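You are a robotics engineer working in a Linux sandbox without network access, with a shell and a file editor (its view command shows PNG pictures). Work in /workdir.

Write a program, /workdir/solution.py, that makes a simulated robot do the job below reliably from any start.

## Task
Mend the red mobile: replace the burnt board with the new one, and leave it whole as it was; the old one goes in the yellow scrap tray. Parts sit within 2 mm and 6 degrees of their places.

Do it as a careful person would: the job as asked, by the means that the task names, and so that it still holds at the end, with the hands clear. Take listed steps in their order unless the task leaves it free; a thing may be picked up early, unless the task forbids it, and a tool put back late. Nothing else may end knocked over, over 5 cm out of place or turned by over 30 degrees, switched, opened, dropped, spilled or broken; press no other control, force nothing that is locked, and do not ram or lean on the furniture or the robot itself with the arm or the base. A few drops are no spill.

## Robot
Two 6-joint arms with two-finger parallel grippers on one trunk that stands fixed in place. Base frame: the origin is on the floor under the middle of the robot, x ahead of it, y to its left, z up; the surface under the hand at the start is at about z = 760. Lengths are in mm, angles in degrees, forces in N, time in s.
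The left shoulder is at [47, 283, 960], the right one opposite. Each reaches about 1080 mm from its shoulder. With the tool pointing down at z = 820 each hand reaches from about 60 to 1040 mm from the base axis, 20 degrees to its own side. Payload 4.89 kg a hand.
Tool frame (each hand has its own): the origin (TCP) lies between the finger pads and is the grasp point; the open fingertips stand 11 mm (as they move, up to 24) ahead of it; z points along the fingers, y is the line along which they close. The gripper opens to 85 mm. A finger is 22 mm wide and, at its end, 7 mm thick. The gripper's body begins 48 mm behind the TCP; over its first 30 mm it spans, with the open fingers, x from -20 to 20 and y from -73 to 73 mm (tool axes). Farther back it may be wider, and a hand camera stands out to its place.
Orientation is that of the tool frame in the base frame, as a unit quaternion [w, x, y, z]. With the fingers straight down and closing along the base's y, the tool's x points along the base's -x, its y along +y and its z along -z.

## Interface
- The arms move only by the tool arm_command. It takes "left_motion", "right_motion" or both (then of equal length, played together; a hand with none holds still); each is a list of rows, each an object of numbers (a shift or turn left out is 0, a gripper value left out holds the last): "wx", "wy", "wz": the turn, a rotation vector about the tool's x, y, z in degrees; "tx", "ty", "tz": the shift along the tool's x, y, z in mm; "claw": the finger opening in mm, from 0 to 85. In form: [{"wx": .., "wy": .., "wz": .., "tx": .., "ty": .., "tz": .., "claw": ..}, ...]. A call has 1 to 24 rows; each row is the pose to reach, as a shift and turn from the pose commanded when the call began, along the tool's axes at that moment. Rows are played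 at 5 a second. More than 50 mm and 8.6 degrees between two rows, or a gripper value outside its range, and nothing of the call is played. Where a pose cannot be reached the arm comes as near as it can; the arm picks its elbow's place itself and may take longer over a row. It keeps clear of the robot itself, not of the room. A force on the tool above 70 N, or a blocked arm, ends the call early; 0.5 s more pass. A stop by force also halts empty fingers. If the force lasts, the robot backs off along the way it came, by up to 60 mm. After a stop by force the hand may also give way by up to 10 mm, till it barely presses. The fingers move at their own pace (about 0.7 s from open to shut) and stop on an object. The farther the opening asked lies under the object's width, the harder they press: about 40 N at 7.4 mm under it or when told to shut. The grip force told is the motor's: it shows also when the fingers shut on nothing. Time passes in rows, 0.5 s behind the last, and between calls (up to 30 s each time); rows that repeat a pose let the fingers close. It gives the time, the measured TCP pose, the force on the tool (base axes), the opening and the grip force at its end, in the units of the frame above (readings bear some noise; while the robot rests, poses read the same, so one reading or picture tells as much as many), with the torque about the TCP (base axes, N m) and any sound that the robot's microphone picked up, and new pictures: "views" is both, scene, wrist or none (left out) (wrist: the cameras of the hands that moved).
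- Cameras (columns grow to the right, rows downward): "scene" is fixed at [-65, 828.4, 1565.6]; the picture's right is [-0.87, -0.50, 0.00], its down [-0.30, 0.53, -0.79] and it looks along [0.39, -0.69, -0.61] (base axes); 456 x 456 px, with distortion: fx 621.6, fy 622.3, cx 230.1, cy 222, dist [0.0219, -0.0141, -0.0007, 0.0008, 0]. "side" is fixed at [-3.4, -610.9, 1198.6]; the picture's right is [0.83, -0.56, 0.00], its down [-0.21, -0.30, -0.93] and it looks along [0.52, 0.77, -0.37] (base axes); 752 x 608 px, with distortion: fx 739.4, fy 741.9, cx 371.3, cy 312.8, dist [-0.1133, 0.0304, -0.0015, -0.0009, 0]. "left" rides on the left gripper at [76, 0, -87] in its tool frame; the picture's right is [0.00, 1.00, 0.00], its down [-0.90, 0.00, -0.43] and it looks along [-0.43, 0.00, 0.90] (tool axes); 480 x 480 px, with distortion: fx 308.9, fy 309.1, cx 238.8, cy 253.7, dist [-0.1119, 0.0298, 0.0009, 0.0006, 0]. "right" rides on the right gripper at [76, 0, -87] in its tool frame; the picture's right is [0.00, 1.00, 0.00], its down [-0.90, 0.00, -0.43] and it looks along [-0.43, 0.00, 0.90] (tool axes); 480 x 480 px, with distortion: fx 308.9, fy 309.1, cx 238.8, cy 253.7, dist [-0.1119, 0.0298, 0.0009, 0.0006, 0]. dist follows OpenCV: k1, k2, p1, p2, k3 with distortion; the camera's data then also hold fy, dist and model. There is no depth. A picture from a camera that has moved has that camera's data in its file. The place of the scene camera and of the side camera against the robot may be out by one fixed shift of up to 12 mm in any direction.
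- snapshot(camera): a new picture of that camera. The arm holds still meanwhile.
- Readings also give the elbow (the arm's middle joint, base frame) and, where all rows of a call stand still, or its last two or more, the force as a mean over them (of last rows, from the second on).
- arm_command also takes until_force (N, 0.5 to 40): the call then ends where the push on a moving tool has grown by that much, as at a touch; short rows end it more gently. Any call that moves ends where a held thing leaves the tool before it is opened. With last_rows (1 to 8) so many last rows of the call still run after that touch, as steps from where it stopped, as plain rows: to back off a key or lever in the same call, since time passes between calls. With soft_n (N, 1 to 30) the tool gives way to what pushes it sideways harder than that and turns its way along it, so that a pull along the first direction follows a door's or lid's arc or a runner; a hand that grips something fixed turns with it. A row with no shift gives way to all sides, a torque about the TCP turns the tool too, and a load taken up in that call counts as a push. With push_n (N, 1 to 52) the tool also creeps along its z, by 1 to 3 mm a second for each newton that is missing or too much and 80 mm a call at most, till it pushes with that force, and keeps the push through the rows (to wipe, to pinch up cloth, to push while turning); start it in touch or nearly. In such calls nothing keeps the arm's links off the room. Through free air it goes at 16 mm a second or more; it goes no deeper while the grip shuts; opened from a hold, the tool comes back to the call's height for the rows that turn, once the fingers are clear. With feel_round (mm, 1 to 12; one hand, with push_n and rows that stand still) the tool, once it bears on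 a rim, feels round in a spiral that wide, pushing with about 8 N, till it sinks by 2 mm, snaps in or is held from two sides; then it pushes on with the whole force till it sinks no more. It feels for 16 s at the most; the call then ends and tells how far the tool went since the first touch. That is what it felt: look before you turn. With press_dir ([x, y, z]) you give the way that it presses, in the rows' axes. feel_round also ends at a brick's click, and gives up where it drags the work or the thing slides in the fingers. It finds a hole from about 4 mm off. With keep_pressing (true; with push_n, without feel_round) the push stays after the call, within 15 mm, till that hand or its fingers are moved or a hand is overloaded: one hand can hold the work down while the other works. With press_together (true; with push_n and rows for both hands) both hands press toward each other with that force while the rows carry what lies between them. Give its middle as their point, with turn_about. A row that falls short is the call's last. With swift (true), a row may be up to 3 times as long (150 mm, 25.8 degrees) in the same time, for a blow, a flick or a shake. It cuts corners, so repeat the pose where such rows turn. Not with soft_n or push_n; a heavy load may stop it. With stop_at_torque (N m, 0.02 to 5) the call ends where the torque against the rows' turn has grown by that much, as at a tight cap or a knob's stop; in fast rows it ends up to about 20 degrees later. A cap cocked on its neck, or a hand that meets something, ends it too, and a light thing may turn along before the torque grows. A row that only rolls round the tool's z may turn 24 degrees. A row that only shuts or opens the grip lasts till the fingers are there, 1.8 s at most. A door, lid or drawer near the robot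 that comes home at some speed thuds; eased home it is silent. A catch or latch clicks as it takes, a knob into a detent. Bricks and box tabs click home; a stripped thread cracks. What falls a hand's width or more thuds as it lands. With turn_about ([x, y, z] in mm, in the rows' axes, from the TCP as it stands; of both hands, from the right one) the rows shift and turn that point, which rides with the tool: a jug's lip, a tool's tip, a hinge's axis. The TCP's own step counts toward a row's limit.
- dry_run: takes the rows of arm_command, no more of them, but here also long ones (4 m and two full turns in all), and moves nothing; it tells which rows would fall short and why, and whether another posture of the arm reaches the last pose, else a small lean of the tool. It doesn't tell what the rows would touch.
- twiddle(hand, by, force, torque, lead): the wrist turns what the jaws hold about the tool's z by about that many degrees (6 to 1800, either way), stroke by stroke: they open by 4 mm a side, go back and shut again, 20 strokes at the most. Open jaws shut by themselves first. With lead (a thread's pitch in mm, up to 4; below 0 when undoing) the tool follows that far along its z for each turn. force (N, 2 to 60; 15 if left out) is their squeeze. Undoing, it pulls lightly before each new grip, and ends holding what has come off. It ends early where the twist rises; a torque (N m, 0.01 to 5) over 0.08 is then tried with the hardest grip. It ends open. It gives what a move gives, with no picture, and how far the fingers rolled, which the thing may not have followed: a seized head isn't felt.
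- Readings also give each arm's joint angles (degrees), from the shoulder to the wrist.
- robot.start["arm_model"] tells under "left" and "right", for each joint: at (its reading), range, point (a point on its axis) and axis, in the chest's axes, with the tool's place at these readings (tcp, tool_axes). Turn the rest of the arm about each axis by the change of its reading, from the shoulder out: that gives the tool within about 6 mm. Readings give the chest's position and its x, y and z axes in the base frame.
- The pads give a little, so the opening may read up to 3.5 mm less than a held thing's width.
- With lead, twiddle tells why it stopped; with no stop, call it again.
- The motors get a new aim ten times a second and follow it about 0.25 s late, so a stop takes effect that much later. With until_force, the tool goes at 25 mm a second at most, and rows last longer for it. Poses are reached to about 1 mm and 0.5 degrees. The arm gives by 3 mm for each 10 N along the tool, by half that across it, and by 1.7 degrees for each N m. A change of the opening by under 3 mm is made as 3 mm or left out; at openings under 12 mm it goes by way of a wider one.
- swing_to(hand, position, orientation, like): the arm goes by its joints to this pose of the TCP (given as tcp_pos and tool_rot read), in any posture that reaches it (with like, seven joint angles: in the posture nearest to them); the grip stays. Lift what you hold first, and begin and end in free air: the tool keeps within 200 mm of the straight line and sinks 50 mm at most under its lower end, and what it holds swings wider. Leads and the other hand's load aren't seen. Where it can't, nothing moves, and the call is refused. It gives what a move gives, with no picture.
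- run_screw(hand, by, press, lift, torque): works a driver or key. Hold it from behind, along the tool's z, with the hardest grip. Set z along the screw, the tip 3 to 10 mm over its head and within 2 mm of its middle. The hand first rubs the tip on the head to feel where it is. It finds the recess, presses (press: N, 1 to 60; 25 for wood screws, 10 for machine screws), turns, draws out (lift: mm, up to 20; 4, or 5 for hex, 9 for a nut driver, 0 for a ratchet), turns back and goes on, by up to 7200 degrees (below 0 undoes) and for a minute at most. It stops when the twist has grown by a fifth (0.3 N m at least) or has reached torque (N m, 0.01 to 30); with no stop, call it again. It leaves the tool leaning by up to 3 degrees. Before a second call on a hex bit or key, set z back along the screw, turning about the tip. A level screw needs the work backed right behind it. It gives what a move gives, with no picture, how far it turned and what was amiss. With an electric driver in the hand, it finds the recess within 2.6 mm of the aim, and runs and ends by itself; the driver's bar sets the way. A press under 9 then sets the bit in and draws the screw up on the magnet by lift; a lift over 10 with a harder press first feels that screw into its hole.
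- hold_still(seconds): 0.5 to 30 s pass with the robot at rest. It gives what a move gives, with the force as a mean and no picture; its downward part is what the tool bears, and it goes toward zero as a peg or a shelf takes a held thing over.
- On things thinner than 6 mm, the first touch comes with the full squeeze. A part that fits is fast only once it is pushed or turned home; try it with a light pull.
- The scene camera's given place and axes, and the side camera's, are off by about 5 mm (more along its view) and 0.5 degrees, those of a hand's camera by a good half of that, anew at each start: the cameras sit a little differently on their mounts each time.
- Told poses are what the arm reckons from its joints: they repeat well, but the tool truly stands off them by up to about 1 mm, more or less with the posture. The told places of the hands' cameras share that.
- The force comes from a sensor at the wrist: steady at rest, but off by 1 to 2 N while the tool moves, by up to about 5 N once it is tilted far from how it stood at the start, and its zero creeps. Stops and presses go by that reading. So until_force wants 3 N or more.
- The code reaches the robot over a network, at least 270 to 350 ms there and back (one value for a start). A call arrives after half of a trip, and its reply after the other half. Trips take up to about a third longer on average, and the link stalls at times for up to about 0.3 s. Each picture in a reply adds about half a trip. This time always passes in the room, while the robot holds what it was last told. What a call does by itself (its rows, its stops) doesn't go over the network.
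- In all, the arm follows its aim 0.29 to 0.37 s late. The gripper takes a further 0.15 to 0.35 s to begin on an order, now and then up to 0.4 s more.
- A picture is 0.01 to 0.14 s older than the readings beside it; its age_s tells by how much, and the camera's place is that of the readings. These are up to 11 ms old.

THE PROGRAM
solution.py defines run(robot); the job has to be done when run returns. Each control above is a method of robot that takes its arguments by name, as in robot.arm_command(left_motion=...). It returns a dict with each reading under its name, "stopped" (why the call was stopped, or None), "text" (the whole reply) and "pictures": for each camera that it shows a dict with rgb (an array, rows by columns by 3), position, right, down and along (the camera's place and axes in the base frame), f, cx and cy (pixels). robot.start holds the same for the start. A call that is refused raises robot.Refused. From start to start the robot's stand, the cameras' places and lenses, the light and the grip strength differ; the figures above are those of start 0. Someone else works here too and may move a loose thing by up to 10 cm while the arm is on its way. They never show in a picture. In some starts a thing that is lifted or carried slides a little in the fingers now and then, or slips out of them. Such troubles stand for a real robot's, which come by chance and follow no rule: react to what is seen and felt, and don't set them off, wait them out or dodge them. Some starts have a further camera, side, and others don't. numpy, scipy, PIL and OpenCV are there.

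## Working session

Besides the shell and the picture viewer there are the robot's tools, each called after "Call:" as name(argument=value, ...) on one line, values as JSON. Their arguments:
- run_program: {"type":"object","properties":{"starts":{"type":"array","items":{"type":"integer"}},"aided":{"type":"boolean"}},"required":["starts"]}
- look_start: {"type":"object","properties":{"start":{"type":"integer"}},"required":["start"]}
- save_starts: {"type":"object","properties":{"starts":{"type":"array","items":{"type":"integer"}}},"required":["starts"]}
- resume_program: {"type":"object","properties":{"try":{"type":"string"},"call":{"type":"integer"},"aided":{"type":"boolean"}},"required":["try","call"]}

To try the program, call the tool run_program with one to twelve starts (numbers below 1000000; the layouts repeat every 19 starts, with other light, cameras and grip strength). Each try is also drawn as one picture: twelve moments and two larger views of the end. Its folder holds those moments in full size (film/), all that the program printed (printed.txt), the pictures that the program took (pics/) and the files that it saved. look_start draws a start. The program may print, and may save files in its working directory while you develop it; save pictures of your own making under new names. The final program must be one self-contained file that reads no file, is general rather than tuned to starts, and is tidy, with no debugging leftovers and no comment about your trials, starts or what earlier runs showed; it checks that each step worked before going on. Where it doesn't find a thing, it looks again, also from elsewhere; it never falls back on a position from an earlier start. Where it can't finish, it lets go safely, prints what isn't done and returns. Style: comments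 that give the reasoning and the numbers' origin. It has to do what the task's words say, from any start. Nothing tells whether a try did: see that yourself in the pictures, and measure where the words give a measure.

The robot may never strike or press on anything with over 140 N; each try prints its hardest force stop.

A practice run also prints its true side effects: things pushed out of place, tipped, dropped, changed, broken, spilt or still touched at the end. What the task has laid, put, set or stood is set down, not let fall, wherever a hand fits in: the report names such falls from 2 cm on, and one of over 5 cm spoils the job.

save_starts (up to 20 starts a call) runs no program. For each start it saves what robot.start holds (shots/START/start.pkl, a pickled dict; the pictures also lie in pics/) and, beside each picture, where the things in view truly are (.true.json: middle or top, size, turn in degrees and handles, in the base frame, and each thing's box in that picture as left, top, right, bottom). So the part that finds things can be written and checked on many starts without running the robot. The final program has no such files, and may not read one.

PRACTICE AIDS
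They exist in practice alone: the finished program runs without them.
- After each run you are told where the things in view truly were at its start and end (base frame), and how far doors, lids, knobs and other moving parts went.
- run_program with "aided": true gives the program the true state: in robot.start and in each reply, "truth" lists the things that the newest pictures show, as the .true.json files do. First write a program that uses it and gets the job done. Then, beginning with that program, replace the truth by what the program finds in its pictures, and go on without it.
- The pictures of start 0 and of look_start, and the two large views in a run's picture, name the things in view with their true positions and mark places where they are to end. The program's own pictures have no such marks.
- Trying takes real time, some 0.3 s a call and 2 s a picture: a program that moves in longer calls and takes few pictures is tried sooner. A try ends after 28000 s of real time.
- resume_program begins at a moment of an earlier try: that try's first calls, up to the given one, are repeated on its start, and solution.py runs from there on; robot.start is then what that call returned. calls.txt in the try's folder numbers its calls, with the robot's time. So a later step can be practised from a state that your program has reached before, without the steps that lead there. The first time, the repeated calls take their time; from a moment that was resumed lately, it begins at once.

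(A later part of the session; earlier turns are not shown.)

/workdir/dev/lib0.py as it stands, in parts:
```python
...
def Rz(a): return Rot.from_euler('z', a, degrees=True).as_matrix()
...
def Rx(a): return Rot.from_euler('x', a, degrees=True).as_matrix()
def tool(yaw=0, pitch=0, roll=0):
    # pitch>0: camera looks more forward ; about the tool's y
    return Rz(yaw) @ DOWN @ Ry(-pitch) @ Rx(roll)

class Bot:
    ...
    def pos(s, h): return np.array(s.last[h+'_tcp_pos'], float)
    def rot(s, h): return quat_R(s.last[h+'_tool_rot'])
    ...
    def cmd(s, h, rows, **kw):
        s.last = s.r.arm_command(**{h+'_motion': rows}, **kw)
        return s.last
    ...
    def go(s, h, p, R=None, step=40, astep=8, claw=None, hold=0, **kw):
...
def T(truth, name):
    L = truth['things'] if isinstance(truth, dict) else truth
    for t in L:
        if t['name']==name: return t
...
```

View /workdir/z.png

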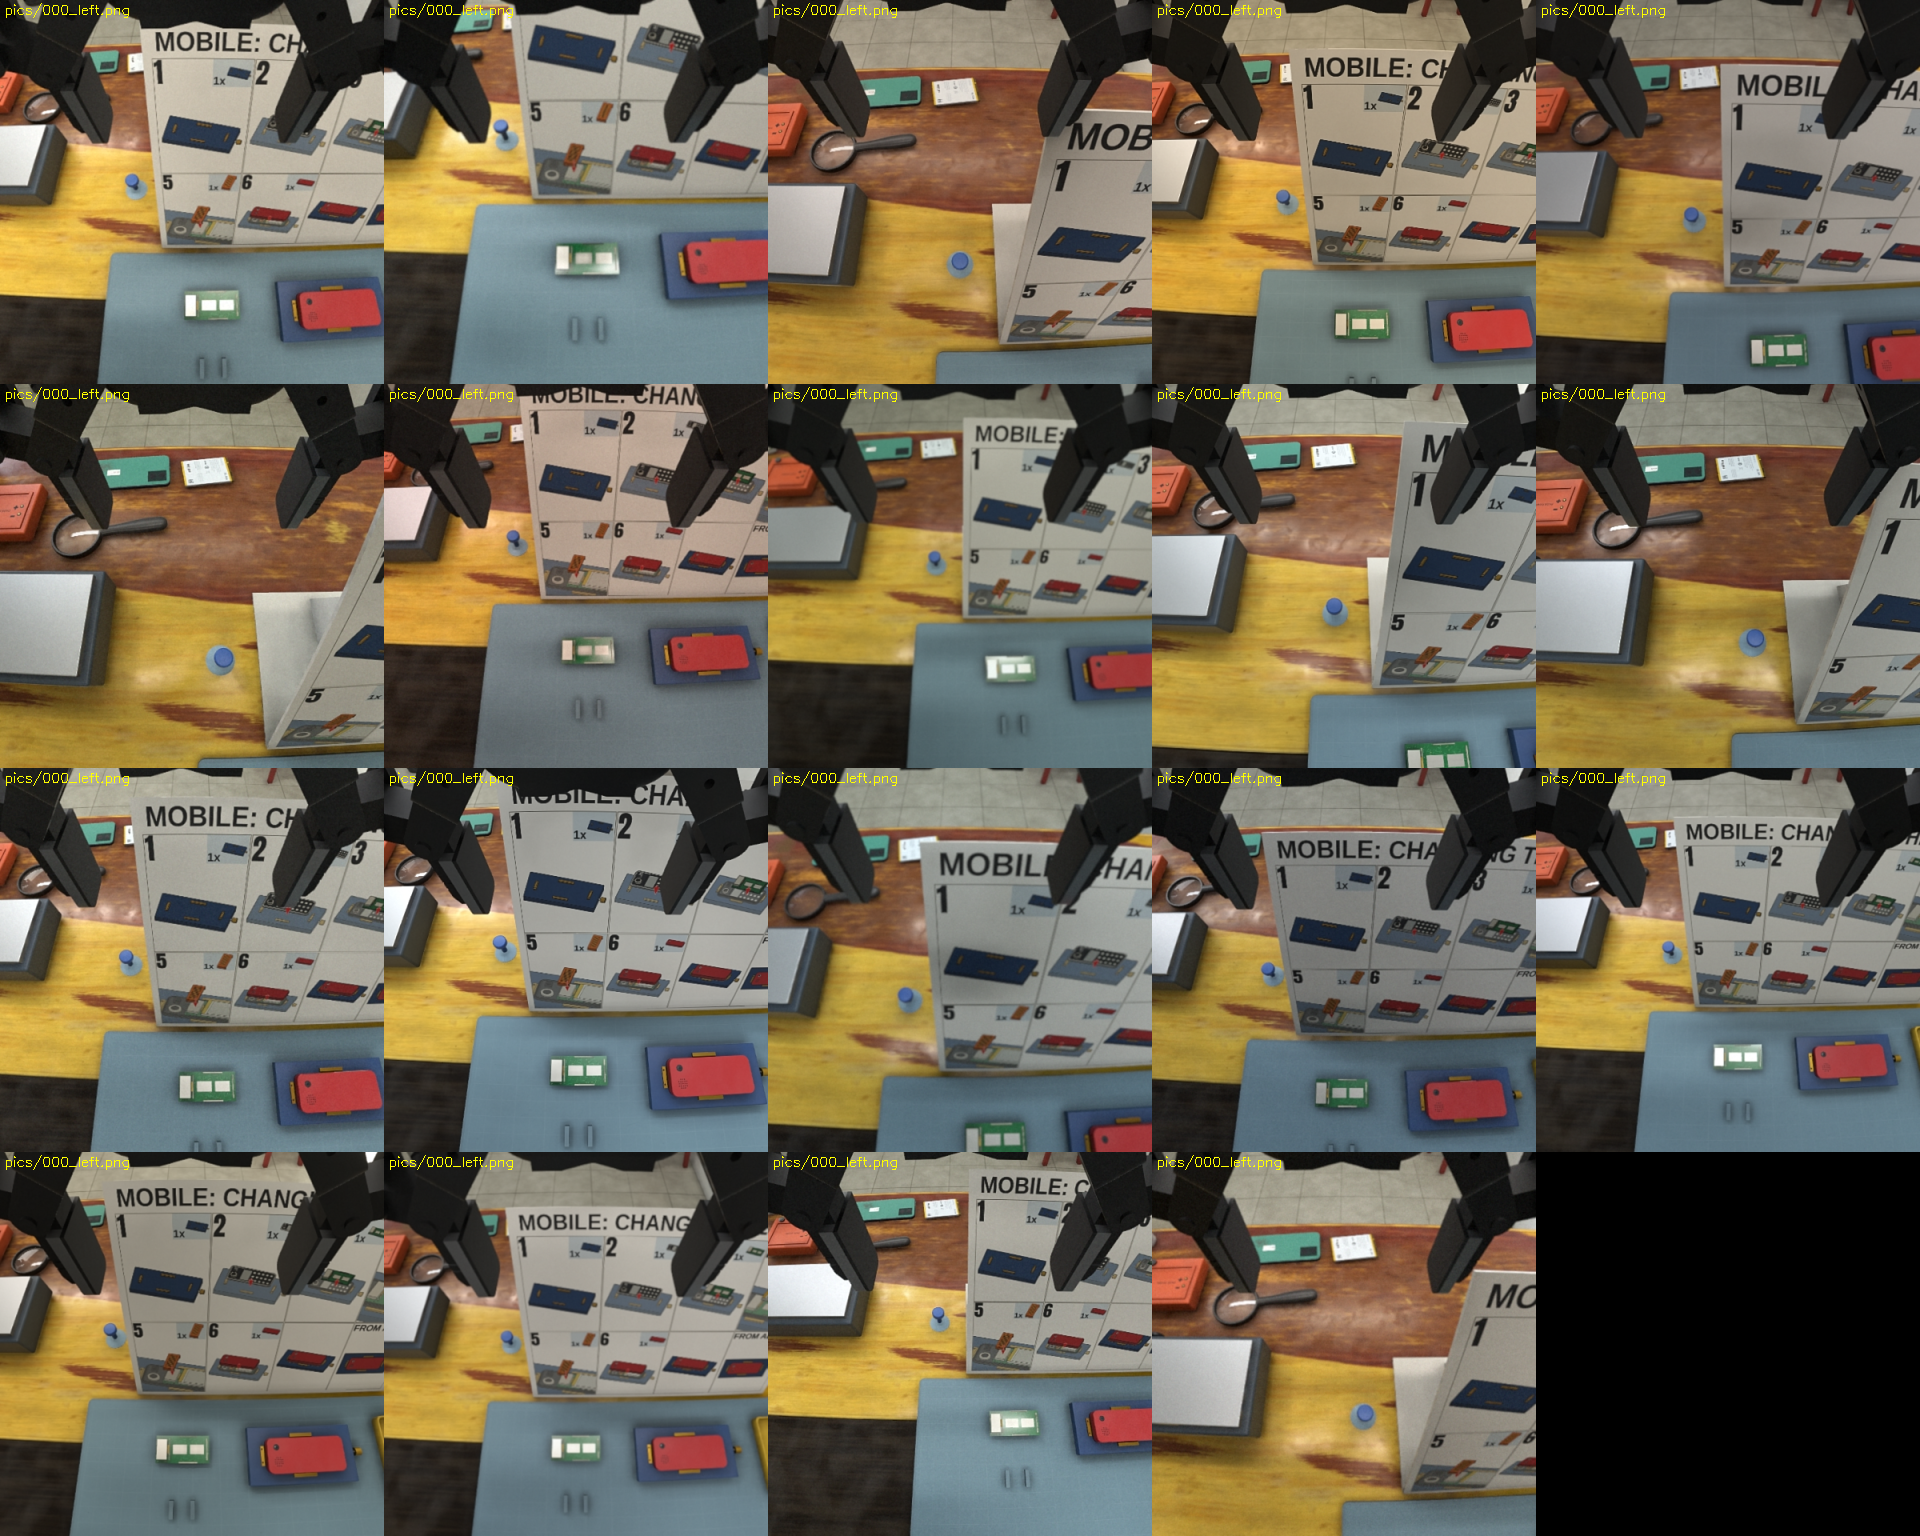

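```bash
cd /workdir/dev && cat > e6.py <<'EOF'
def run(robot):
    b = Bot(robot)
    ph = np.array(T(robot.start['truth'],'battery cover')['centre'])
    x0,y0 = ph[:2]
    h='left'
    b.go('right', [x0,-600,1100])
    C=[b.pos(h), b.rot(h)]
    def mv(p,R=None,tag='',hold=0,step=40,**kw):
        p0,R0=C
        if R is None: R=R0
        d=R0.T@(np.array(p,float)-p0); w=Rot.from_matrix(R0.T@R).as_rotvec(degrees=True)
        n=max(1,int(math.ceil(max(np.linalg.norm(d)/step,np.linalg.norm(w)/8))))
        rows=[dict(zip(('tx','ty','tz','wx','wy','wz'),[float(v) for v in np.r_[d*i/n,w*i/n]])) for i in list(range(1,n+1))+[n]*hold]
        b.cmd(h,rows,**kw)
        C[0]=np.array(p,float); C[1]=R
        rep(tag+' d=%s w=%s'%(np.round(C[0]-p0,1),np.round(R0@w,1)))
    def rep(tag):
        print('t=%.1f'%b.last['time_s'],'err',np.round(b.pos(h)-C[0],2),np.round(Rot.from_matrix(b.rot(h)@C[1].T).as_rotvec(degrees=True),2),b.last['left_joint angles'],tag)
    R=tool(-90)
    mv([x0-40,y0+100,1080],R)
    P=np.array([x0,y0,860.])
    mv(P,R)
    for k in range(2):
        b.last=robot.hold_still(seconds=1); rep('still')
    mv(P,R,'same'); mv(P,R,'same')
    rng=np.random.default_rng(0)
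    for ax in range(3):
        for d in [0.2,0.2,0.2,0.5,-0.2,-0.2,-0.2,-0.5,1,2,-1,-2,5,-5,20,-20]:
            e=np.zeros(3); e[ax]=d
            mv(C[0]+e)
    for d in [0.1,0.1,0.1,0.2,0.3,-0.1,-0.1,-0.1,-0.2,-0.3,-1,1,5,-5]:
        mv(C[0],Rz(d)@C[1])
    for d in [0.1,0.1,0.1,0.2,0.3,-0.1,-0.1,-0.1,-0.2,-0.3,-1,1,5,-5]:
        mv(C[0],Rx(d)@C[1])
    for k in range(6):
        mv(P+[rng.uniform(-80,0),rng.uniform(-80,80),0],R)
        mv(P,R,'back')
        mv(P-[0,0,20],R,'down',step=5)
        r=robot.snapshot(camera='left'); p=r['pictures']['left']
        print('    cam',np.round(b.rot(h).T@(p['position']-b.pos(h)),2), list(r))
EOF
cat lib0.py e6.py > ../solution.py
```

```text
(no output)
```

Call:
run_program(starts=[1], aided=true)

```text
start 1: the program ran to its end; ended at 139 s after 107 calls; force stops 0; side effects: none; picture: runs/008_start1/film.png
truly, at the start (base frame, mm): new board middle [515.0, 115.0, 777.0], turned -90.0 degrees; keypad shell middle [505.0, -60.0, 787.0], turned -90.0 degrees; battery cover middle [505.0, -60.0, 792.0], turned -90.0 degrees; yellow scrap tray top [495.0, -265.0, 770.0], turned -90.0 degrees; leaflet middle [695.0, -20.0, 893.0], turned -90.0 degrees; suction cup middle [700.0, 240.0, 781.0], turned 90.0 degrees; phone holder middle [505.0, -67.0, 775.0], turned -90.0 degrees; job board middle [455.0, -60.0, 766.0], turned -90.0 degrees; scrap tray middle [495.0, -265.0, 775.0], turned -90.0 degrees; precision screwdriver middle [836.0, -277.0, 770.0], turned 61.0 degrees; cleaning brush middle [862.0, -317.0, 772.0], turned 63.0 degrees; screwdriver swivel cap middle [866.0, -225.0, 770.0], turned to -0.0 degrees (shut 0.0, open 360.0); sim card middle [830.0, -455.0, 762.0],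 turned 92.0 degrees; sim card middle [830.0, -476.0, 762.0], turned -177.0 degrees; inner frame middle [885.0, -158.0, 766.0], turned -1.0 degrees; sim tray middle [837.0, -498.0, 765.0], turned 95.0 degrees
truly, at the end (base frame, mm): new board middle [515.0, 115.0, 777.0], turned -90.0 degrees; keypad shell middle [505.0, -60.0, 787.0], turned -90.0 degrees; battery cover middle [505.0, -60.0, 792.0], turned -90.0 degrees; yellow scrap tray top [495.0, -265.0, 770.0], turned -90.0 degrees; phone holder middle [505.0, -67.0, 775.0], turned -90.0 degrees; job board middle [455.0, -60.0, 766.0], turned -90.0 degrees; leaflet middle [695.0, -20.0, 893.0], turned -90.0 degrees; scrap tray middle [495.0, -265.0, 775.0], turned -90.0 degrees; picture frame middle [603.0, -726.0, 818.0], turned 90.0 degrees; picture frame strut middle [525.0, -726.0, 798.0], turned to 0.0 degrees (shut -88.0, open 0.0); suction cup middle [700.0, 240.0, 781.0], turned 90.0 degrees; inner frame middle [885.0, -158.0, 766.0], turned -1.0 degrees; precision screwdriver middle [836.0, -277.0, 770.0], turned 61.0 degrees; screwdriver swivel cap middle [866.0, -225.0, 770.0], turned to -0.0 degrees (shut 0.0, open 360.0); back cover middle [889.0, -155.0, 761.0], turned 1.0 degrees
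truly, parts that move: screwdriver swivel cap turns from 0 (shut) to 360 (open) degrees: -0 at the start, -0 to -0 on the way, -0 at the end; picture frame strut turns from -88 (shut) to 0 (open) degrees: 0 at the start, 0 to 0 on the way, 0 at the end
20.] w=[0. 0. 0.]
    cam [ 7.638e+01 -2.000e-02 -8.711e+01] ['stopped', 'text', 'taken', 'truth', 'pictures']
t=113.7 err [-0.08 -0.34  0.1 ] [ 0.  0. -0.] [45.0, 32.4, 0.0, 91.1, 123.5, 90.0, -45.0]  d=[-76.7 -77.4  20. ] w=[0. 0. 0.]
t=115.3 err [-0.2  0.3  0.3] [-0.16  0.16 -0.  ] [35.2, 30.8, 0.0, 93.8, 124.6, 89.7, -54.8] back d=[76.7 77.4  0. ] w=[0. 0. 0.]
t=117.3 err [-0.3  0.1  0.3] [-0.08  0.08 -0.  ] [35.3, 32.4, 0.0, 94.7, 127.1, 89.9, -54.7] down d=[  0.   0. -20.] w=[0. 0. 0.]
    cam [ 7.638e+01  8.000e-02 -8.691e+01] ['stopped', 'text', 'taken', 'truth', 'pictures']
t=119.2 err [ 0.14 -0.44  0.  ] [-0.32 -0.   -0.  ] [30.9, 24.4, 0.0, 104.3, 128.9, 89.8, -59.2]  d=[-14.9  66.   20. ] w=[0. 0. 0.]
t=120.6 err [ 0.1 -0.3  0. ] [ 0.08  0.24 -0.  ] [35.3, 30.9, 0.0, 93.6, 124.4, 90.0, -54.7] back d=[ 14.9 -66.    0. ] w=[0. 0. 0.]
t=122.6 err [-0.1 -0.5  0.3] [-0.08  0.08 -0.  ] [35.3, 32.5, 0.0, 94.6, 127.0, 89.9, -54.7] down d=[  0.   0. -20.] w=[0. 0. 0.]
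    cam [ 7.638e+01  8.000e-02 -8.701e+01] ['stopped', 'text', 'taken', 'truth', 'pictures']
t=124.4 err [-0.13  0.18 -0.3 ] [-0.16 -0.   -0.  ] [34.2, 25.4, 0.0, 102.7, 128.2, 89.8, -55.9]  d=[-31.5  36.7  20. ] w=[0. 0. 0.]
t=125.8 err [ 0.2  0.3 -0.1] [-0.    0.16 -0.  ] [35.3, 30.9, 0.0, 93.7, 124.4, 89.9, -54.8] back d=[ 31.5 -36.7   0. ] w=[0. 0. 0.]
t=127.6 err [0.3 0.2 0.2] [-0.08  0.08 -0.  ] [35.3, 32.4, 0.0, 94.6, 127.0, 89.9, -54.8] down d=[  0.   0. -20.] w=[0. 0. 0.]
    cam [ 76.28  -0.12 -87.11] ['stopped', 'text', 'taken', 'truth', 'pictures']
t=129.7 err [ 0.01 -0.21 -0.5 ] [-0.16 -0.   -0.  ] [31.7, 22.4, 0.0, 107.4, 130.0, 89.8, -58.4]  d=[-36.5  69.6  20. ] w=[0. 0. 0.]
t=131.2 err [ 0.2  0.3 -0.1] [ 0.08  0.24 -0.  ] [35.3, 30.9, 0.0, 93.6, 124.4, 89.9, -54.7] back d=[ 36.5 -69.6   0. ] w=[0. 0. 0.]
t=132.9 err [0.3 0.2 0.1] [-0.08  0.08 -0.  ] [35.3, 32.4, 0.0, 94.6, 127.1, 89.9, -54.8] down d=[  0.   0. -20.] w=[0. 0. 0.]
    cam [ 76.28  -0.12 -87.01] ['stopped', 'text', 'taken', 'truth', 'pictures']
t=135.2 err [ 0.13 -0.04  0.2 ] [-0.    0.16 -0.  ] [41.5, 36.8, 0.0, 83.5, 120.2, 89.9, -48.5]  d=[-14.7 -79.6  20. ] w=[0. 0. 0.]
t=136.8 err [ 0.1 -0.4  0.1] [-0.24  0.08 -0.  ] [35.3, 30.9, 0.0, 93.7, 124.7, 89.8, -54.7] back d=[14.7 79.6  0. ] w=[0. 0. 0.]
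t=138.6 err [-0.4 -0.3  0.3] [-0.08  0.08 -0.  ] [35.3, 32.4, 0.0, 94.7, 127.1, 89.9, -54.7] down d=[  0.   0. -20.] w=[0. 0. 0.]
    cam [ 76.28  -0.12 -86.91] ['stopped', 'text', 'taken', 'truth', 'pictures']
```

```bash
cd /workdir; cat runs/008_start1/printed.txt | cut -c1-200
```

```text
t=6.2 err [-0.3  0.1 -0.2] [ 0.   -0.16 -0.  ] [29.2, 6.9, 0.0, 92.0, 99.0, 90.1, -60.7]  d=[-81.3 -86.9  73.7] w=[  0.   0. -90.]
t=8.5 err [-0.1  0.  -0.2] [0.08 0.08 0.16] [35.4, 30.9, 0.0, 93.7, 124.6, 90.1, -54.6]  d=[  40. -100. -220.] w=[0. 0. 0.]
t=10.4 err [-0.2 -0.3  0.1] [-0.08 -0.08  0.16] [35.4, 30.9, 0.0, 93.8, 124.7, 90.1, -54.5] still
t=12.2 err [-0.2 -0.3  0.1] [-0.08 -0.08  0.16] [35.4, 30.9, 0.0, 93.8, 124.7, 90.1, -54.5] still
t=13.4 err [-0.2 -0.3  0.1] [-0.08 -0.08  0.16] [35.4, 30.9, 0.0, 93.8, 124.7, 90.1, -54.5] same d=[0. 0. 0.] w=[0. 0. 0.]
t=14.7 err [-0.2 -0.3  0.1] [-0.08 -0.08  0.16] [35.4, 30.9, 0.0, 93.8, 124.7, 90.1, -54.5] same d=[0. 0. 0.] w=[0. 0. 0.]
t=15.8 err [-0.4 -0.3  0.1] [-0.08 -0.08  0.16] [35.4, 30.9, 0.0, 93.8, 124.7, 90.1, -54.5]  d=[0.2 0.  0. ] w=[0. 0. 0.]
t=17.0 err [-0.6 -0.3  0.1] [-0.08 -0.08  0.16] [35.4, 30.9, 0.0, 93.8, 124.7, 90.1, -54.5]  d=[0.2 0.  0. ] w=[0. 0. 0.]
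t=18.2 err [-0.8 -0.3  0.1] [-0.08 -0.08  0.16] [35.4, 30.9, 0.0, 93.8, 124.7, 90.1, -54.5]  d=[0.2 0.  0. ] w=[0. 0. 0.]
t=19.4 err [-0.1  0.   0. ] [-0.08 -0.08  0.16] [35.3, 30.9, 0.0, 93.7, 124.7, 90.1, -54.6]  d=[0.5 0.  0. ] w=[0. 0. 0.]
t=20.6 err [ 0.  -0.1  0. ] [-0.08 -0.08  0.16] [35.3, 30.9, 0.0, 93.7, 124.7, 90.1, -54.6]  d=[-0.2  0.   0. ] w=[0. 0. 0.]
t=21.8 err [ 0.2 -0.1  0. ] [-0.08 -0.08  0.16] [35.3, 30.9, 0.0, 93.7, 124.7, 90.1, -54.6]  d=[-0.2  0.   0. ] w=[0. 0. 0.]
t=23.1 err [ 0.4 -0.1  0. ] [-0.08 -0.08  0.16] [35.3, 30.9, 0.0, 93.7, 124.7, 90.1, -54.6]  d=[-0.2  0.   0. ] w=[0. 0. 0.]
t=24.4 err [0.2 0.4 0.1] [-0.08 -0.08  0.16] [35.3, 30.8, 0.0, 93.8, 124.8, 90.1, -54.6]  d=[-0.5  0.   0. ] w=[0. 0. 0.]
t=25.6 err [0.1 0.  0. ] [-0.08 -0.08  0.16] [35.3, 30.9, 0.0, 93.7, 124.7, 90.1, -54.6]  d=[1. 0. 0.] w=[0. 0. 0.]
t=26.7 err [0.4 0.2 0.4] [-0.08 -0.08  0.16] [35.2, 31.1, 0.0, 93.4, 124.6, 90.1, -54.7]  d=[2. 0. 0.] w=[0. 0. 0.]
t=27.9 err [ 0.2 -0.4  0.2] [-0.08 -0.08  0.16] [35.3, 31.0, 0.0, 93.5, 124.6, 90.1, -54.6]  d=[-1.  0.  0.] w=[0. 0. 0.]
t=29.1 err [0.4 0.4 0.1] [-0.08 -0.08  0.16] [35.3, 30.8, 0.0, 93.8, 124.8, 90.1, -54.6]  d=[-2.  0.  0.] w=[0. 0. 0.]
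t=30.4 err [-0.3 -0.4  0.1] [-0.08 -0.08  0.16] [35.2, 31.2, 0.0, 93.1, 124.4, 90.1, -54.8]  d=[5. 0. 0.] w=[0. 0. 0.]
t=31.5 err [0.6 0.5 0. ] [ 0.   -0.16  0.08] [35.3, 30.8, 0.0, 93.8, 124.8, 90.1, -54.6]  d=[-5.  0.  0.] w=[0. 0. 0.]
t=32.7 err [-0.1 -0.2  0.1] [ 0.   -0.16  0.08] [34.4, 32.4, 0.0, 91.1, 123.6, 90.1, -55.6]  d=[20.  0.  0.] w=[0. 0. 0.]
t=34.0 err [ 0.  -0.1  0. ] [ 0.   -0.16  0.08] [35.4, 30.8, 0.0, 93.8, 124.8, 90.1, -54.5]  d=[-20.   0.   0.] w=[0. 0. 0.]
t=35.2 err [-0.1 -0.4 -0.1] [ 0.   -0.16  0.08] [35.4, 30.8, 0.0, 93.8, 124.7, 90.1, -54.5]  d=[0.  0.2 0. ] w=[0. 0. 0.]
t=36.4 err [-0.1 -0.6  0. ] [ 0.   -0.16  0.08] [35.4, 30.8, 0.0, 93.8, 124.7, 90.1, -54.5]  d=[0.  0.2 0. ] w=[0. 0. 0.]
t=37.6 err [ 0.5 -0.   0.3] [ 0.   -0.16  0.08] [35.3, 30.8, 0.0, 93.9, 124.8, 90.1, -54.6]  d=[0.  0.2 0. ] w=[0. 0. 0.]
t=38.8 err [ 0.3 -0.7  0.2] [ 0.   -0.16  0.08] [35.3, 30.8, 0.0, 93.9, 124.8, 90.1, -54.6]  d=[0.  0.5 0. ] w=[0. 0. 0.]
t=40.0 err [ 0.3 -0.5  0.2] [ 0.   -0.16  0.08] [35.3, 30.8, 0.0, 93.9, 124.8, 90.1, -54.6]  d=[ 0.  -0.2  0. ] w=[0. 0. 0.]
t=41.3 err [ 0.3 -0.3  0.2] [ 0.   -0.16  0.08] [35.3, 30.8, 0.0, 93.9, 124.8, 90.1, -54.6]  d=[ 0.  -0.2  0. ] w=[0. 0. 0.]
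t=42.5 err [ 0.3 -0.1  0.2] [ 0.   -0.16  0.08] [35.3, 30.8, 0.0, 93.9, 124.8, 90.1, -54.6]  d=[ 0.  -0.2  0. ] w=[0. 0. 0.]
t=43.7 err [0.3 0.4 0.2] [ 0.   -0.16  0.08] [35.3, 30.8, 0.0, 93.9, 124.8, 90.1, -54.6]  d=[ 0.  -0.5  0. ] w=[0. 0. 0.]
t=45.0 err [ 0.3 -0.6  0.2] [ 0.   -0.16  0.08] [35.3, 30.8, 0.0, 93.9, 124.8, 90.1, -54.6]  d=[0. 1. 0.] w=[0. 0. 0.]
t=46.2 err [ 0.  -0.2  0.1] [ 0.   -0.16  0.08] [35.2, 30.6, 0.0, 94.2, 124.9, 90.1, -54.8]  d=[0. 2. 0.] w=[0. 0. 0.]
t=47.5 err [-0.4 -0.1  0.2] [ 0.   -0.16  0.08] [35.3, 30.7, 0.0, 94.1, 124.9, 90.1, -54.7]  d=[ 0. -1.  0.] w=[0. 0. 0.]
t=48.7 err [0.  0.7 0.1] [ 0.   -0.16  0.08] [35.3, 30.8, 0.0, 93.9, 124.8, 90.1, -54.6]  d=[ 0. -2.  0.] w=[0. 0. 0.]
t=49.9 err [-0.1  0.   0. ] [ 0.   -0.16  0.08] [35.0, 30.4, 0.0, 94.5, 125.1, 90.1, -54.9]  d=[0. 5. 0.] w=[0. 0. 0.]
t=51.1 err [0.  0.2 0.1] [ 0.   -0.16  0.08] [35.4, 30.8, 0.0, 93.8, 124.7, 90.1, -54.5]  d=[ 0. -5.  0.] w=[0. 0. 0.]
t=52.4 err [-0.2 -0.4 -0.1] [ 0.   -0.16  0.08] [33.9, 29.2, 0.0, 96.5, 125.9, 90.0, -56.0]  d=[ 0. 20.  0.] w=[0. 0. 0.]
t=53.5 err [0.  0.1 0. ] [ 0.08 -0.08  0.08] [35.4, 30.9, 0.0, 93.7, 124.6, 90.1, -54.5]  d=[  0. -20.   0.] w=[0. 0. 0.]
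t=54.8 err [ 0.   0.1 -0.1] [ 0.   -0.16  0.08] [35.4, 30.8, 0.0, 93.8, 124.7, 90.1, -54.6]  d=[0.  0.  0.2] w=[0. 0. 0.]
t=56.0 err [ 0.   0.1 -0.3] [ 0.   -0.16  0.08] [35.4, 30.8, 0.0, 93.8, 124.7, 90.1, -54.6]  d=[0.  0.  0.2] w=[0. 0. 0.]
t=57.2 err [ 0.   0.1 -0.5] [ 0.   -0.16  0.08] [35.4, 30.8, 0.0, 93.8, 124.7, 90.1, -54.6]  d=[0.  0.  0.2] w=[0. 0. 0.]
t=58.4 err [0.1 0.  0.2] [ 0.   -0.16  0.08] [35.4, 30.8, 0.0, 93.7, 124.6, 90.1, -54.6]  d=[0.  0.  0.5] w=[0. 0. 0.]
t=59.6 err [0.1 0.  0.4] [ 0.   -0.16  0.08] [35.4, 30.8, 0.0, 93.7, 124.6, 90.1, -54.6]  d=[ 0.   0.  -0.2] w=[0. 0. 0.]
t=60.8 err [0.1 0.  0.6] [ 0.   -0.16  0.08] [35.4, 30.8, 0.0, 93.7, 124.6, 90.1, -54.6]  d=[ 0.   0.  -0.2] w=[0. 0. 0.]
t=62.0 err [0. 0. 0.] [ 0.   -0.16  0.08] [35.4, 30.8, 0.0, 93.8, 124.7, 90.1, -54.6]  d=[ 0.   0.  -0.2] w=[0. 0. 0.]
t=63.2 err [0.  0.  0.8] [ 0.   -0.16  0.08] [35.4, 30.8, 0.0, 93.8, 124.7, 90.1, -54.6]  d=[ 0.   0.  -0.5] w=[0. 0. 0.]
t=64.4 err [ 0.   0.  -0.2] [ 0.   -0.16  0.08] [35.4, 30.8, 0.0, 93.8, 124.7, 90.1, -54.6]  d=[0. 0. 1.] w=[0. 0. 0.]
t=65.6 err [0.1 0.1 0.4] [ 0.   -0.16  0.08] [35.4, 30.6, 0.0, 93.7, 124.3, 90.1, -54.6]  d=[0. 0. 2.] w=[0. 0. 0.]
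t=66.8 err [ 0.1 -0.1  0.3] [ 0.   -0.16  0.08] [35.4, 30.7, 0.0, 93.7, 124.5, 90.1, -54.6]  d=[ 0.  0. -1.] w=[0. 0. 0.]
t=68.0 err [0.  0.1 0.4] [ 0.   -0.16  0.08] [35.4, 30.8, 0.0, 93.8, 124.7, 90.1, -54.6]  d=[ 0.  0. -2.] w=[0. 0. 0.]
t=69.2 err [0.1 0.2 0.4] [ 0.   -0.16  0.08] [35.4, 30.4, 0.0, 93.6, 124.1, 90.1, -54.6]  d=[0. 0. 5.] w=[0. 0. 0.]
t=70.4 err [0.2 0.2 0.5] [ 0.   -0.16  0.08] [35.4, 30.8, 0.0, 93.8, 124.7, 90.1, -54.6]  d=[ 0.  0. -5.] w=[0. 0. 0.]
t=71.7 err [0.2 0.2 0.1] [ 0.   -0.16  0.08] [35.4, 29.3, 0.0, 92.8, 122.2, 90.1, -54.6]  d=[ 0.  0. 20.] w=[0. 0. 0.]
t=72.9 err [0.2 0.3 0.4] [ 0.   -0.16  0.08] [35.4, 30.8, 0.0, 93.8, 124.7, 90.1, -54.6]  d=[  0.   0. -20.] w=[0. 0. 0.]
t=74.0 err [0.1 0.4 0.3] [ 0.   -0.16 -0.02] [35.4, 30.8, 0.0, 93.8, 124.7, 90.1, -54.6]  d=[0. 0. 0.] w=[0.  0.  0.1]
t=75.2 err [0.1 0.4 0.3] [ 0.   -0.16 -0.12] [35.4, 30.8, 0.0, 93.8, 124.7, 90.1, -54.6]  d=[0. 0. 0.] w=[0.  0.  0.1]
t=76.5 err [0.1 0.4 0.3] [ 0.   -0.16 -0.22] [35.4, 30.8, 0.0, 93.8, 124.7, 90.1, -54.6]  d=[0. 0. 0.] w=[0.  0.  0.1]
t=77.7 err [0.1 0.4 0.3] [ 0.   -0.16  0.07] [35.4, 30.8, 0.0, 93.8, 124.7, 90.1, -54.1]  d=[0. 0. 0.] w=[0.  0.  0.2]
t=78.9 err [0.1 0.4 0.3] [ 0.   -0.16 -0.23] [35.4, 30.8, 0.0, 93.8, 124.7, 90.1, -54.1]  d=[0. 0. 0.] w=[0.  0.  0.3]
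t=80.2 err [0.1 0.4 0.3] [ 0.   -0.16 -0.13] [35.4, 30.8, 0.0, 93.8, 124.7, 90.1, -54.1]  d=[0. 0. 0.] w=[ 0.   0.  -0.1]
t=81.5 err [0.1 0.4 0.3] [ 0.   -0.16 -0.03] [35.4, 30.8, 0.0, 93.8, 124.7, 90.1, -54.1]  d=[0. 0. 0.] w=[ 0.   0.  -0.1]
t=82.7 err [0.1 0.4 0.3] [ 0.   -0.16  0.07] [35.4, 30.8, 0.0, 93.8, 124.7, 90.1, -54.1]  d=[0. 0. 0.] w=[ 0.   0.  -0.1]
t=84.0 err [0.1 0.4 0.3] [ 0.   -0.16  0.27] [35.4, 30.8, 0.0, 93.8, 124.7, 90.1, -54.1]  d=[0. 0. 0.] w=[ 0.   0.  -0.2]
t=85.2 err [0.1 0.4 0.3] [ 0.   -0.16  0.08] [35.4, 30.8, 0.0, 93.8, 124.7, 90.1, -54.6]  d=[0. 0. 0.] w=[ 0.   0.  -0.3]
t=86.5 err [0.1 0.4 0.3] [-0.   -0.16  0.11] [35.4, 30.8, 0.0, 93.8, 124.7, 90.1, -55.6]  d=[0. 0. 0.] w=[ 0.  0. -1.]
t=87.6 err [0.1 0.4 0.3] [ 0.   -0.16  0.08] [35.4, 30.8, 0.0, 93.8, 124.7, 90.1, -54.6]  d=[0. 0. 0.] w=[0. 0. 1.]
t=88.8 err [0.1 0.4 0.3] [ 0.08 -0.08 -0.22] [35.4, 30.8, 0.0, 93.8, 124.7, 90.1, -49.8]  d=[0. 0. 0.] w=[0. 0. 5.]
t=90.1 err [0.1 0.4 0.3] [ 0.   -0.16 -0.08] [35.4, 30.8, 0.0, 93.8, 124.7, 90.1, -54.7]  d=[0. 0. 0.] w=[ 0.  0. -5.]
t=91.3 err [0.1 0.4 0.3] [-0.1  -0.16 -0.08] [35.4, 30.8, 0.0, 93.8, 124.7, 90.1, -54.7]  d=[0. 0. 0.] w=[ 0.1  0.  -0. ]
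t=92.5 err [0.1 0.4 0.3] [-0.2  -0.16 -0.08] [35.4, 30.8, 0.0, 93.8, 124.7, 90.1, -54.7]  d=[0. 0. 0.] w=[0.1 0.  0. ]
t=93.7 err [0.1 0.4 0.3] [-0.3  -0.16 -0.08] [35.4, 30.8, 0.0, 93.8, 124.7, 90.1, -54.7]  d=[0. 0. 0.] w=[ 0.1  0.  -0. ]
t=94.9 err [0.1 0.4 0.1] [-0.01  0.16 -0.08] [35.5, 31.0, 0.0, 93.4, 124.0, 90.4, -54.6]  d=[0. 0. 0.] w=[ 0.2 -0.   0. ]
t=96.1 err [0.2 0.4 0.3] [ 0.09 -0.08 -0.08] [35.6, 31.1, 0.0, 93.3, 123.9, 90.8, -54.4]  d=[0. 0. 0.] w=[ 0.3 -0.  -0. ]
t=97.3 err [0.1 0.4 0.2] [ 0.19 -0.08 -0.08] [35.6, 31.1, 0.0, 93.2, 123.9, 90.8, -54.4]  d=[0. 0. 0.] w=[-0.1 -0.  -0. ]
t=98.5 err [0.1 0.5 0.2] [-0.03  0.08 -0.08] [35.5, 31.0, 0.0, 93.4, 124.1, 90.3, -54.6]  d=[0. 0. 0.] w=[-0.1 -0.  -0. ]
t=99.8 err [0.2 0.5 0.2] [ 0.07  0.08 -0.08] [35.5, 31.0, 0.0, 93.4, 124.1, 90.3, -54.6]  d=[0. 0. 0.] w=[-0.1 -0.  -0. ]
t=101.0 err [0.2 0.5 0.2] [ 0.27  0.08 -0.08] [35.5, 31.0, 0.0, 93.4, 124.1, 90.3, -54.6]  d=[0. 0. 0.] w=[-0.2  0.  -0. ]
t=102.3 err [0.2 0.5 0.2] [ 0.    0.32 -0.16] [35.3, 30.9, 0.0, 93.6, 124.3, 89.8, -54.8]  d=[0. 0. 0.] w=[-0.3 -0.  -0. ]
t=103.5 err [-0.2 -0.1  0.3] [ 0.03 -0.16 -0.16] [35.1, 30.5, 0.0, 94.5, 125.8, 89.3, -55.0]  d=[0. 0. 0.] w=[-1.  0. -0.]
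t=104.7 err [0.1 0.1 0.4] [ 0.08 -0.08 -0.08] [35.4, 30.9, 0.0, 93.7, 124.6, 90.1, -54.6]  d=[0. 0. 0.] w=[ 1. -0.  0.]
t=105.8 err [ 0.5 -0.2  0.3] [-0.05  0.08  0.  ] [36.8, 32.4, 0.0, 90.3, 119.7, 93.9, -53.1]  d=[0. 0. 0.] w=[5. 0. 0.]
t=107.0 err [-0.3 -0.2  0.3] [-0.08  0.08 -0.  ] [35.4, 30.9, 0.0, 93.7, 124.5, 89.9, -54.7]  d=[0. 0. 0.] w=[-5. -0.  0.]
t=108.4 err [ 0.54 -0.17  0.5 ] [ 0.  0. -0.] [39.5, 31.9, 0.0, 91.9, 123.8, 89.9, -50.6]  d=[-29.  -36.8   0. ] w=[0. 0. 0.]
t=109.8 err [ 0.  -0.2  0.3] [-0.24  0.08 -0.  ] [35.3, 30.9, 0.0, 93.7, 124.6, 89.8, -54.7] back d=[29.  36.8  0. ] w=[0. 0. 0.]
t=111.6 err [-0.2  0.  -0.3] [-0.08  0.08 -0.  ] [35.3, 32.4, 0.0, 94.7, 127.1, 89.9, -54.7] down d=[  0.   0. -20.] w=[0. 0. 0.]
    cam [ 7.638e+01 -2.000e-02 -8.711e+01] ['stopped', 'text', 'taken', 'truth', 'pictures']
t=113.7 err [-0.08 -0.34  0.1 ] [ 0.  0. -0.] [45.0, 32.4, 0.0, 91.1, 123.5, 90.0, -45.0]  d=[-76.7 -77.4  20. ] w=[0. 0. 0.]
t=115.3 err [-0.2  0.3  0.3] [-0.16  0.16 -0.  ] [35.2, 30.8, 0.0, 93.8, 124.6, 89.7, -54.8] back d=[76.7 77.4  0. ] w=[0. 0. 0.]
t=117.3 err [-0.3  0.1  0.3] [-0.08  0.08 -0.  ] [35.3, 32.4, 0.0, 94.7, 127.1, 89.9, -54.7] down d=[  0.   0. -20.] w=[0. 0. 0.]
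    cam [ 7.638e+01  8.000e-02 -8.691e+01] ['stopped', 'text', 'taken', 'truth', 'pictures']
t=119.2 err [ 0.14 -0.44  0.  ] [-0.32 -0.   -0.  ] [30.9, 24.4, 0.0, 104.3, 128.9, 89.8, -59.2]  d=[-14.9  66.   20. ] w=[0. 0. 0.]
t=120.6 err [ 0.1 -0.3  0. ] [ 0.08  0.24 -0.  ] [35.3, 30.9, 0.0, 93.6, 124.4, 90.0, -54.7] back d=[ 14.9 -66.    0. ] w=[0. 0. 0.]
t=122.6 err [-0.1 -0.5  0.3] [-0.08  0.08 -0.  ] [35.3, 32.5, 0.0, 94.6, 127.0, 89.9, -54.7] down d=[  0.   0. -20.] w=[0. 0. 0.]
    cam [ 7.638e+01  8.000e-02 -8.701e+01] ['stopped', 'text', 'taken', 'truth', 'pictures']
t=124.4 err [-0.13  0.18 -0.3 ] [-0.16 -0.   -0.  ] [34.2, 25.4, 0.0, 102.7, 128.2, 89.8, -55.9]  d=[-31.5  36.7  20. ] w=[0. 0. 0.]
t=125.8 err [ 0.2  0.3 -0.1] [-0.    0.16 -0.  ] [35.3, 30.9, 0.0, 93.7, 124.4, 89.9, -54.8] back d=[ 31.5 -36.7   0. ] w=[0. 0. 0.]
t=127.6 err [0.3 0.2 0.2] [-0.08  0.08 -0.  ] [35.3, 32.4, 0.0, 94.6, 127.0, 89.9, -54.8] down d=[  0.   0. -20.] w=[0. 0. 0.]
    cam [ 76.28  -0.12 -87.11] ['stopped', 'text', 'taken', 'truth', 'pictures']
t=129.7 err [ 0.01 -0.21 -0.5 ] [-0.16 -0.   -0.  ] [31.7, 22.4, 0.0, 107.4, 130.0, 89.8, -58.4]  d=[-36.5  69.6  20. ] w=[0. 0. 0.]
t=131.2 err [ 0.2  0.3 -0.1] [ 0.08  0.24 -0.  ] [35.3, 30.9, 0.0, 93.6, 124.4, 89.9, -54.7] back d=[ 36.5 -69.6   0. ] w=[0. 0. 0.]
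t=132.9 err [0.3 0.2 0.1] [-0.08  0.08 -0.  ] [35.3, 32.4, 0.0, 94.6, 127.1, 89.9, -54.8] down d=[  0.   0. -20.] w=[0. 0. 0.]
    cam [ 76.28  -0.12 -87.01] ['stopped', 'text', 'taken', 'truth', 'pictures']
t=135.2 err [ 0.13 -0.04  0.2 ] [-0.    0.16 -0.  ] [41.5, 36.8, 0.0, 83.5, 120.2, 89.9, -48.5]  d=[-14.7 -79.6  20. ] w=[0. 0. 0.]
t=136.8 err [ 0.1 -0.4  0.1] [-0.24  0.08 -0.  ] [35.3, 30.9, 0.0, 93.7, 124.7, 89.8, -54.7] back d=[14.7 79.6  0. ] w=[0. 0. 0.]
t=138.6 err [-0.4 -0.3  0.3] [-0.08  0.08 -0.  ] [35.3, 32.4, 0.0, 94.7, 127.1, 89.9, -54.7] down d=[  0.   0. -20.] w=[0. 0. 0.]
    cam [ 76.28  -0.12 -86.91] ['stopped', 'text', 'taken', 'truth', 'pictures']
```

```bash
cd /workdir/dev && cat > vis0.py <<'EOF'
import numpy as np, cv2, pickle
from scipy.spatial.transform import Rotation as Rot
class Cam:
    def __init__(s,pic,delta=None):
        s.rgb=pic['rgb']; s.pic=pic
        R=np.array([pic['right'],pic['down'],pic['along']],float).T
        u,_,vt=np.linalg.svd(R); R=u@vt
        s.R0=R; s.c0=np.array(pic['position'],float)
        s.f=pic['f']; s.fy=pic.get('fy',s.f); s.cx=pic['cx']; s.cy=pic['cy']; s.k=np.array(pic.get('dist',[0]*5),float)
        s.set(delta if delta is not None else np.zeros(6))
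    def set(s,d):
        s.c=s.c0+s.R0@d[:3]; s.R=s.R0@Rot.from_rotvec(d[3:],degrees=True).as_matrix()
    def proj(s,P):
        q=(np.asarray(P,float)-s.c)@s.R
        x=q[...,0]/q[...,2]; y=q[...,1]/q[...,2]; r2=x*x+y*y
        k1,k2,p1,p2,k3=s.k
        g=1+r2*(k1+r2*(k2+r2*k3))
        return np.stack([s.f*(x*g+2*p1*x*y+p2*(r2+2*x*x))+s.cx, s.fy*(y*g+p1*(r2+2*y*y)+2*p2*x*y)+s.cy],-1)
    def ortho(s,x0,x1,y0,y1,z,res):
        # image: up=+x, left=+y
        xs=np.arange(x1,x0,-res); ys=np.arange(y1,y0,-res)
        X,Y=np.meshgrid(xs,ys,indexing='ij')
        uv=s.proj(np.stack([X,Y,X*0+z],-1)).astype(np.float32)
        return cv2.remap(s.rgb,uv[...,0],uv[...,1],cv2.INTER_CUBIC)
def load(f): return pickle.load(open(f if f.endswith('.pkl') else f+'.pkl','rb'))
def grid(im,x1,y1,res,cx,cy):
    im=np.ascontiguousarray(im[:,:,::-1])
    for v in range(-100,101,10):
        r=int(round((x1-cx-v)/res)); c=int(round((y1-cy-v)/res))
        cv2.line(im,(0,r),(12,r),(0,255,255),1); cv2.putText(im,str(v),(14,r+4),0,0.4,(0,255,255),1)
        cv2.line(im,(c,0),(c,12),(0,255,255),1); cv2.putText(im,str(v),(c-8,24),0,0.4,(0,255,255),1)
    return im
EOF
python3 -c "
from vis0 import *
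ims=[]
for f,z in [('007_start0/empty_e',785),('004_start0/g',795),('005_start0/burnt_e',788)]:
    c=Cam(load('../runs/'+f)['pic']); ims.append(grid(c.ortho(405-45,405+45,40-95,40+85,z,0.125),450,125,0.125,405,40))
cv2.imwrite('../z.png',np.vstack(ims))
"
```

```text
(no output)
```

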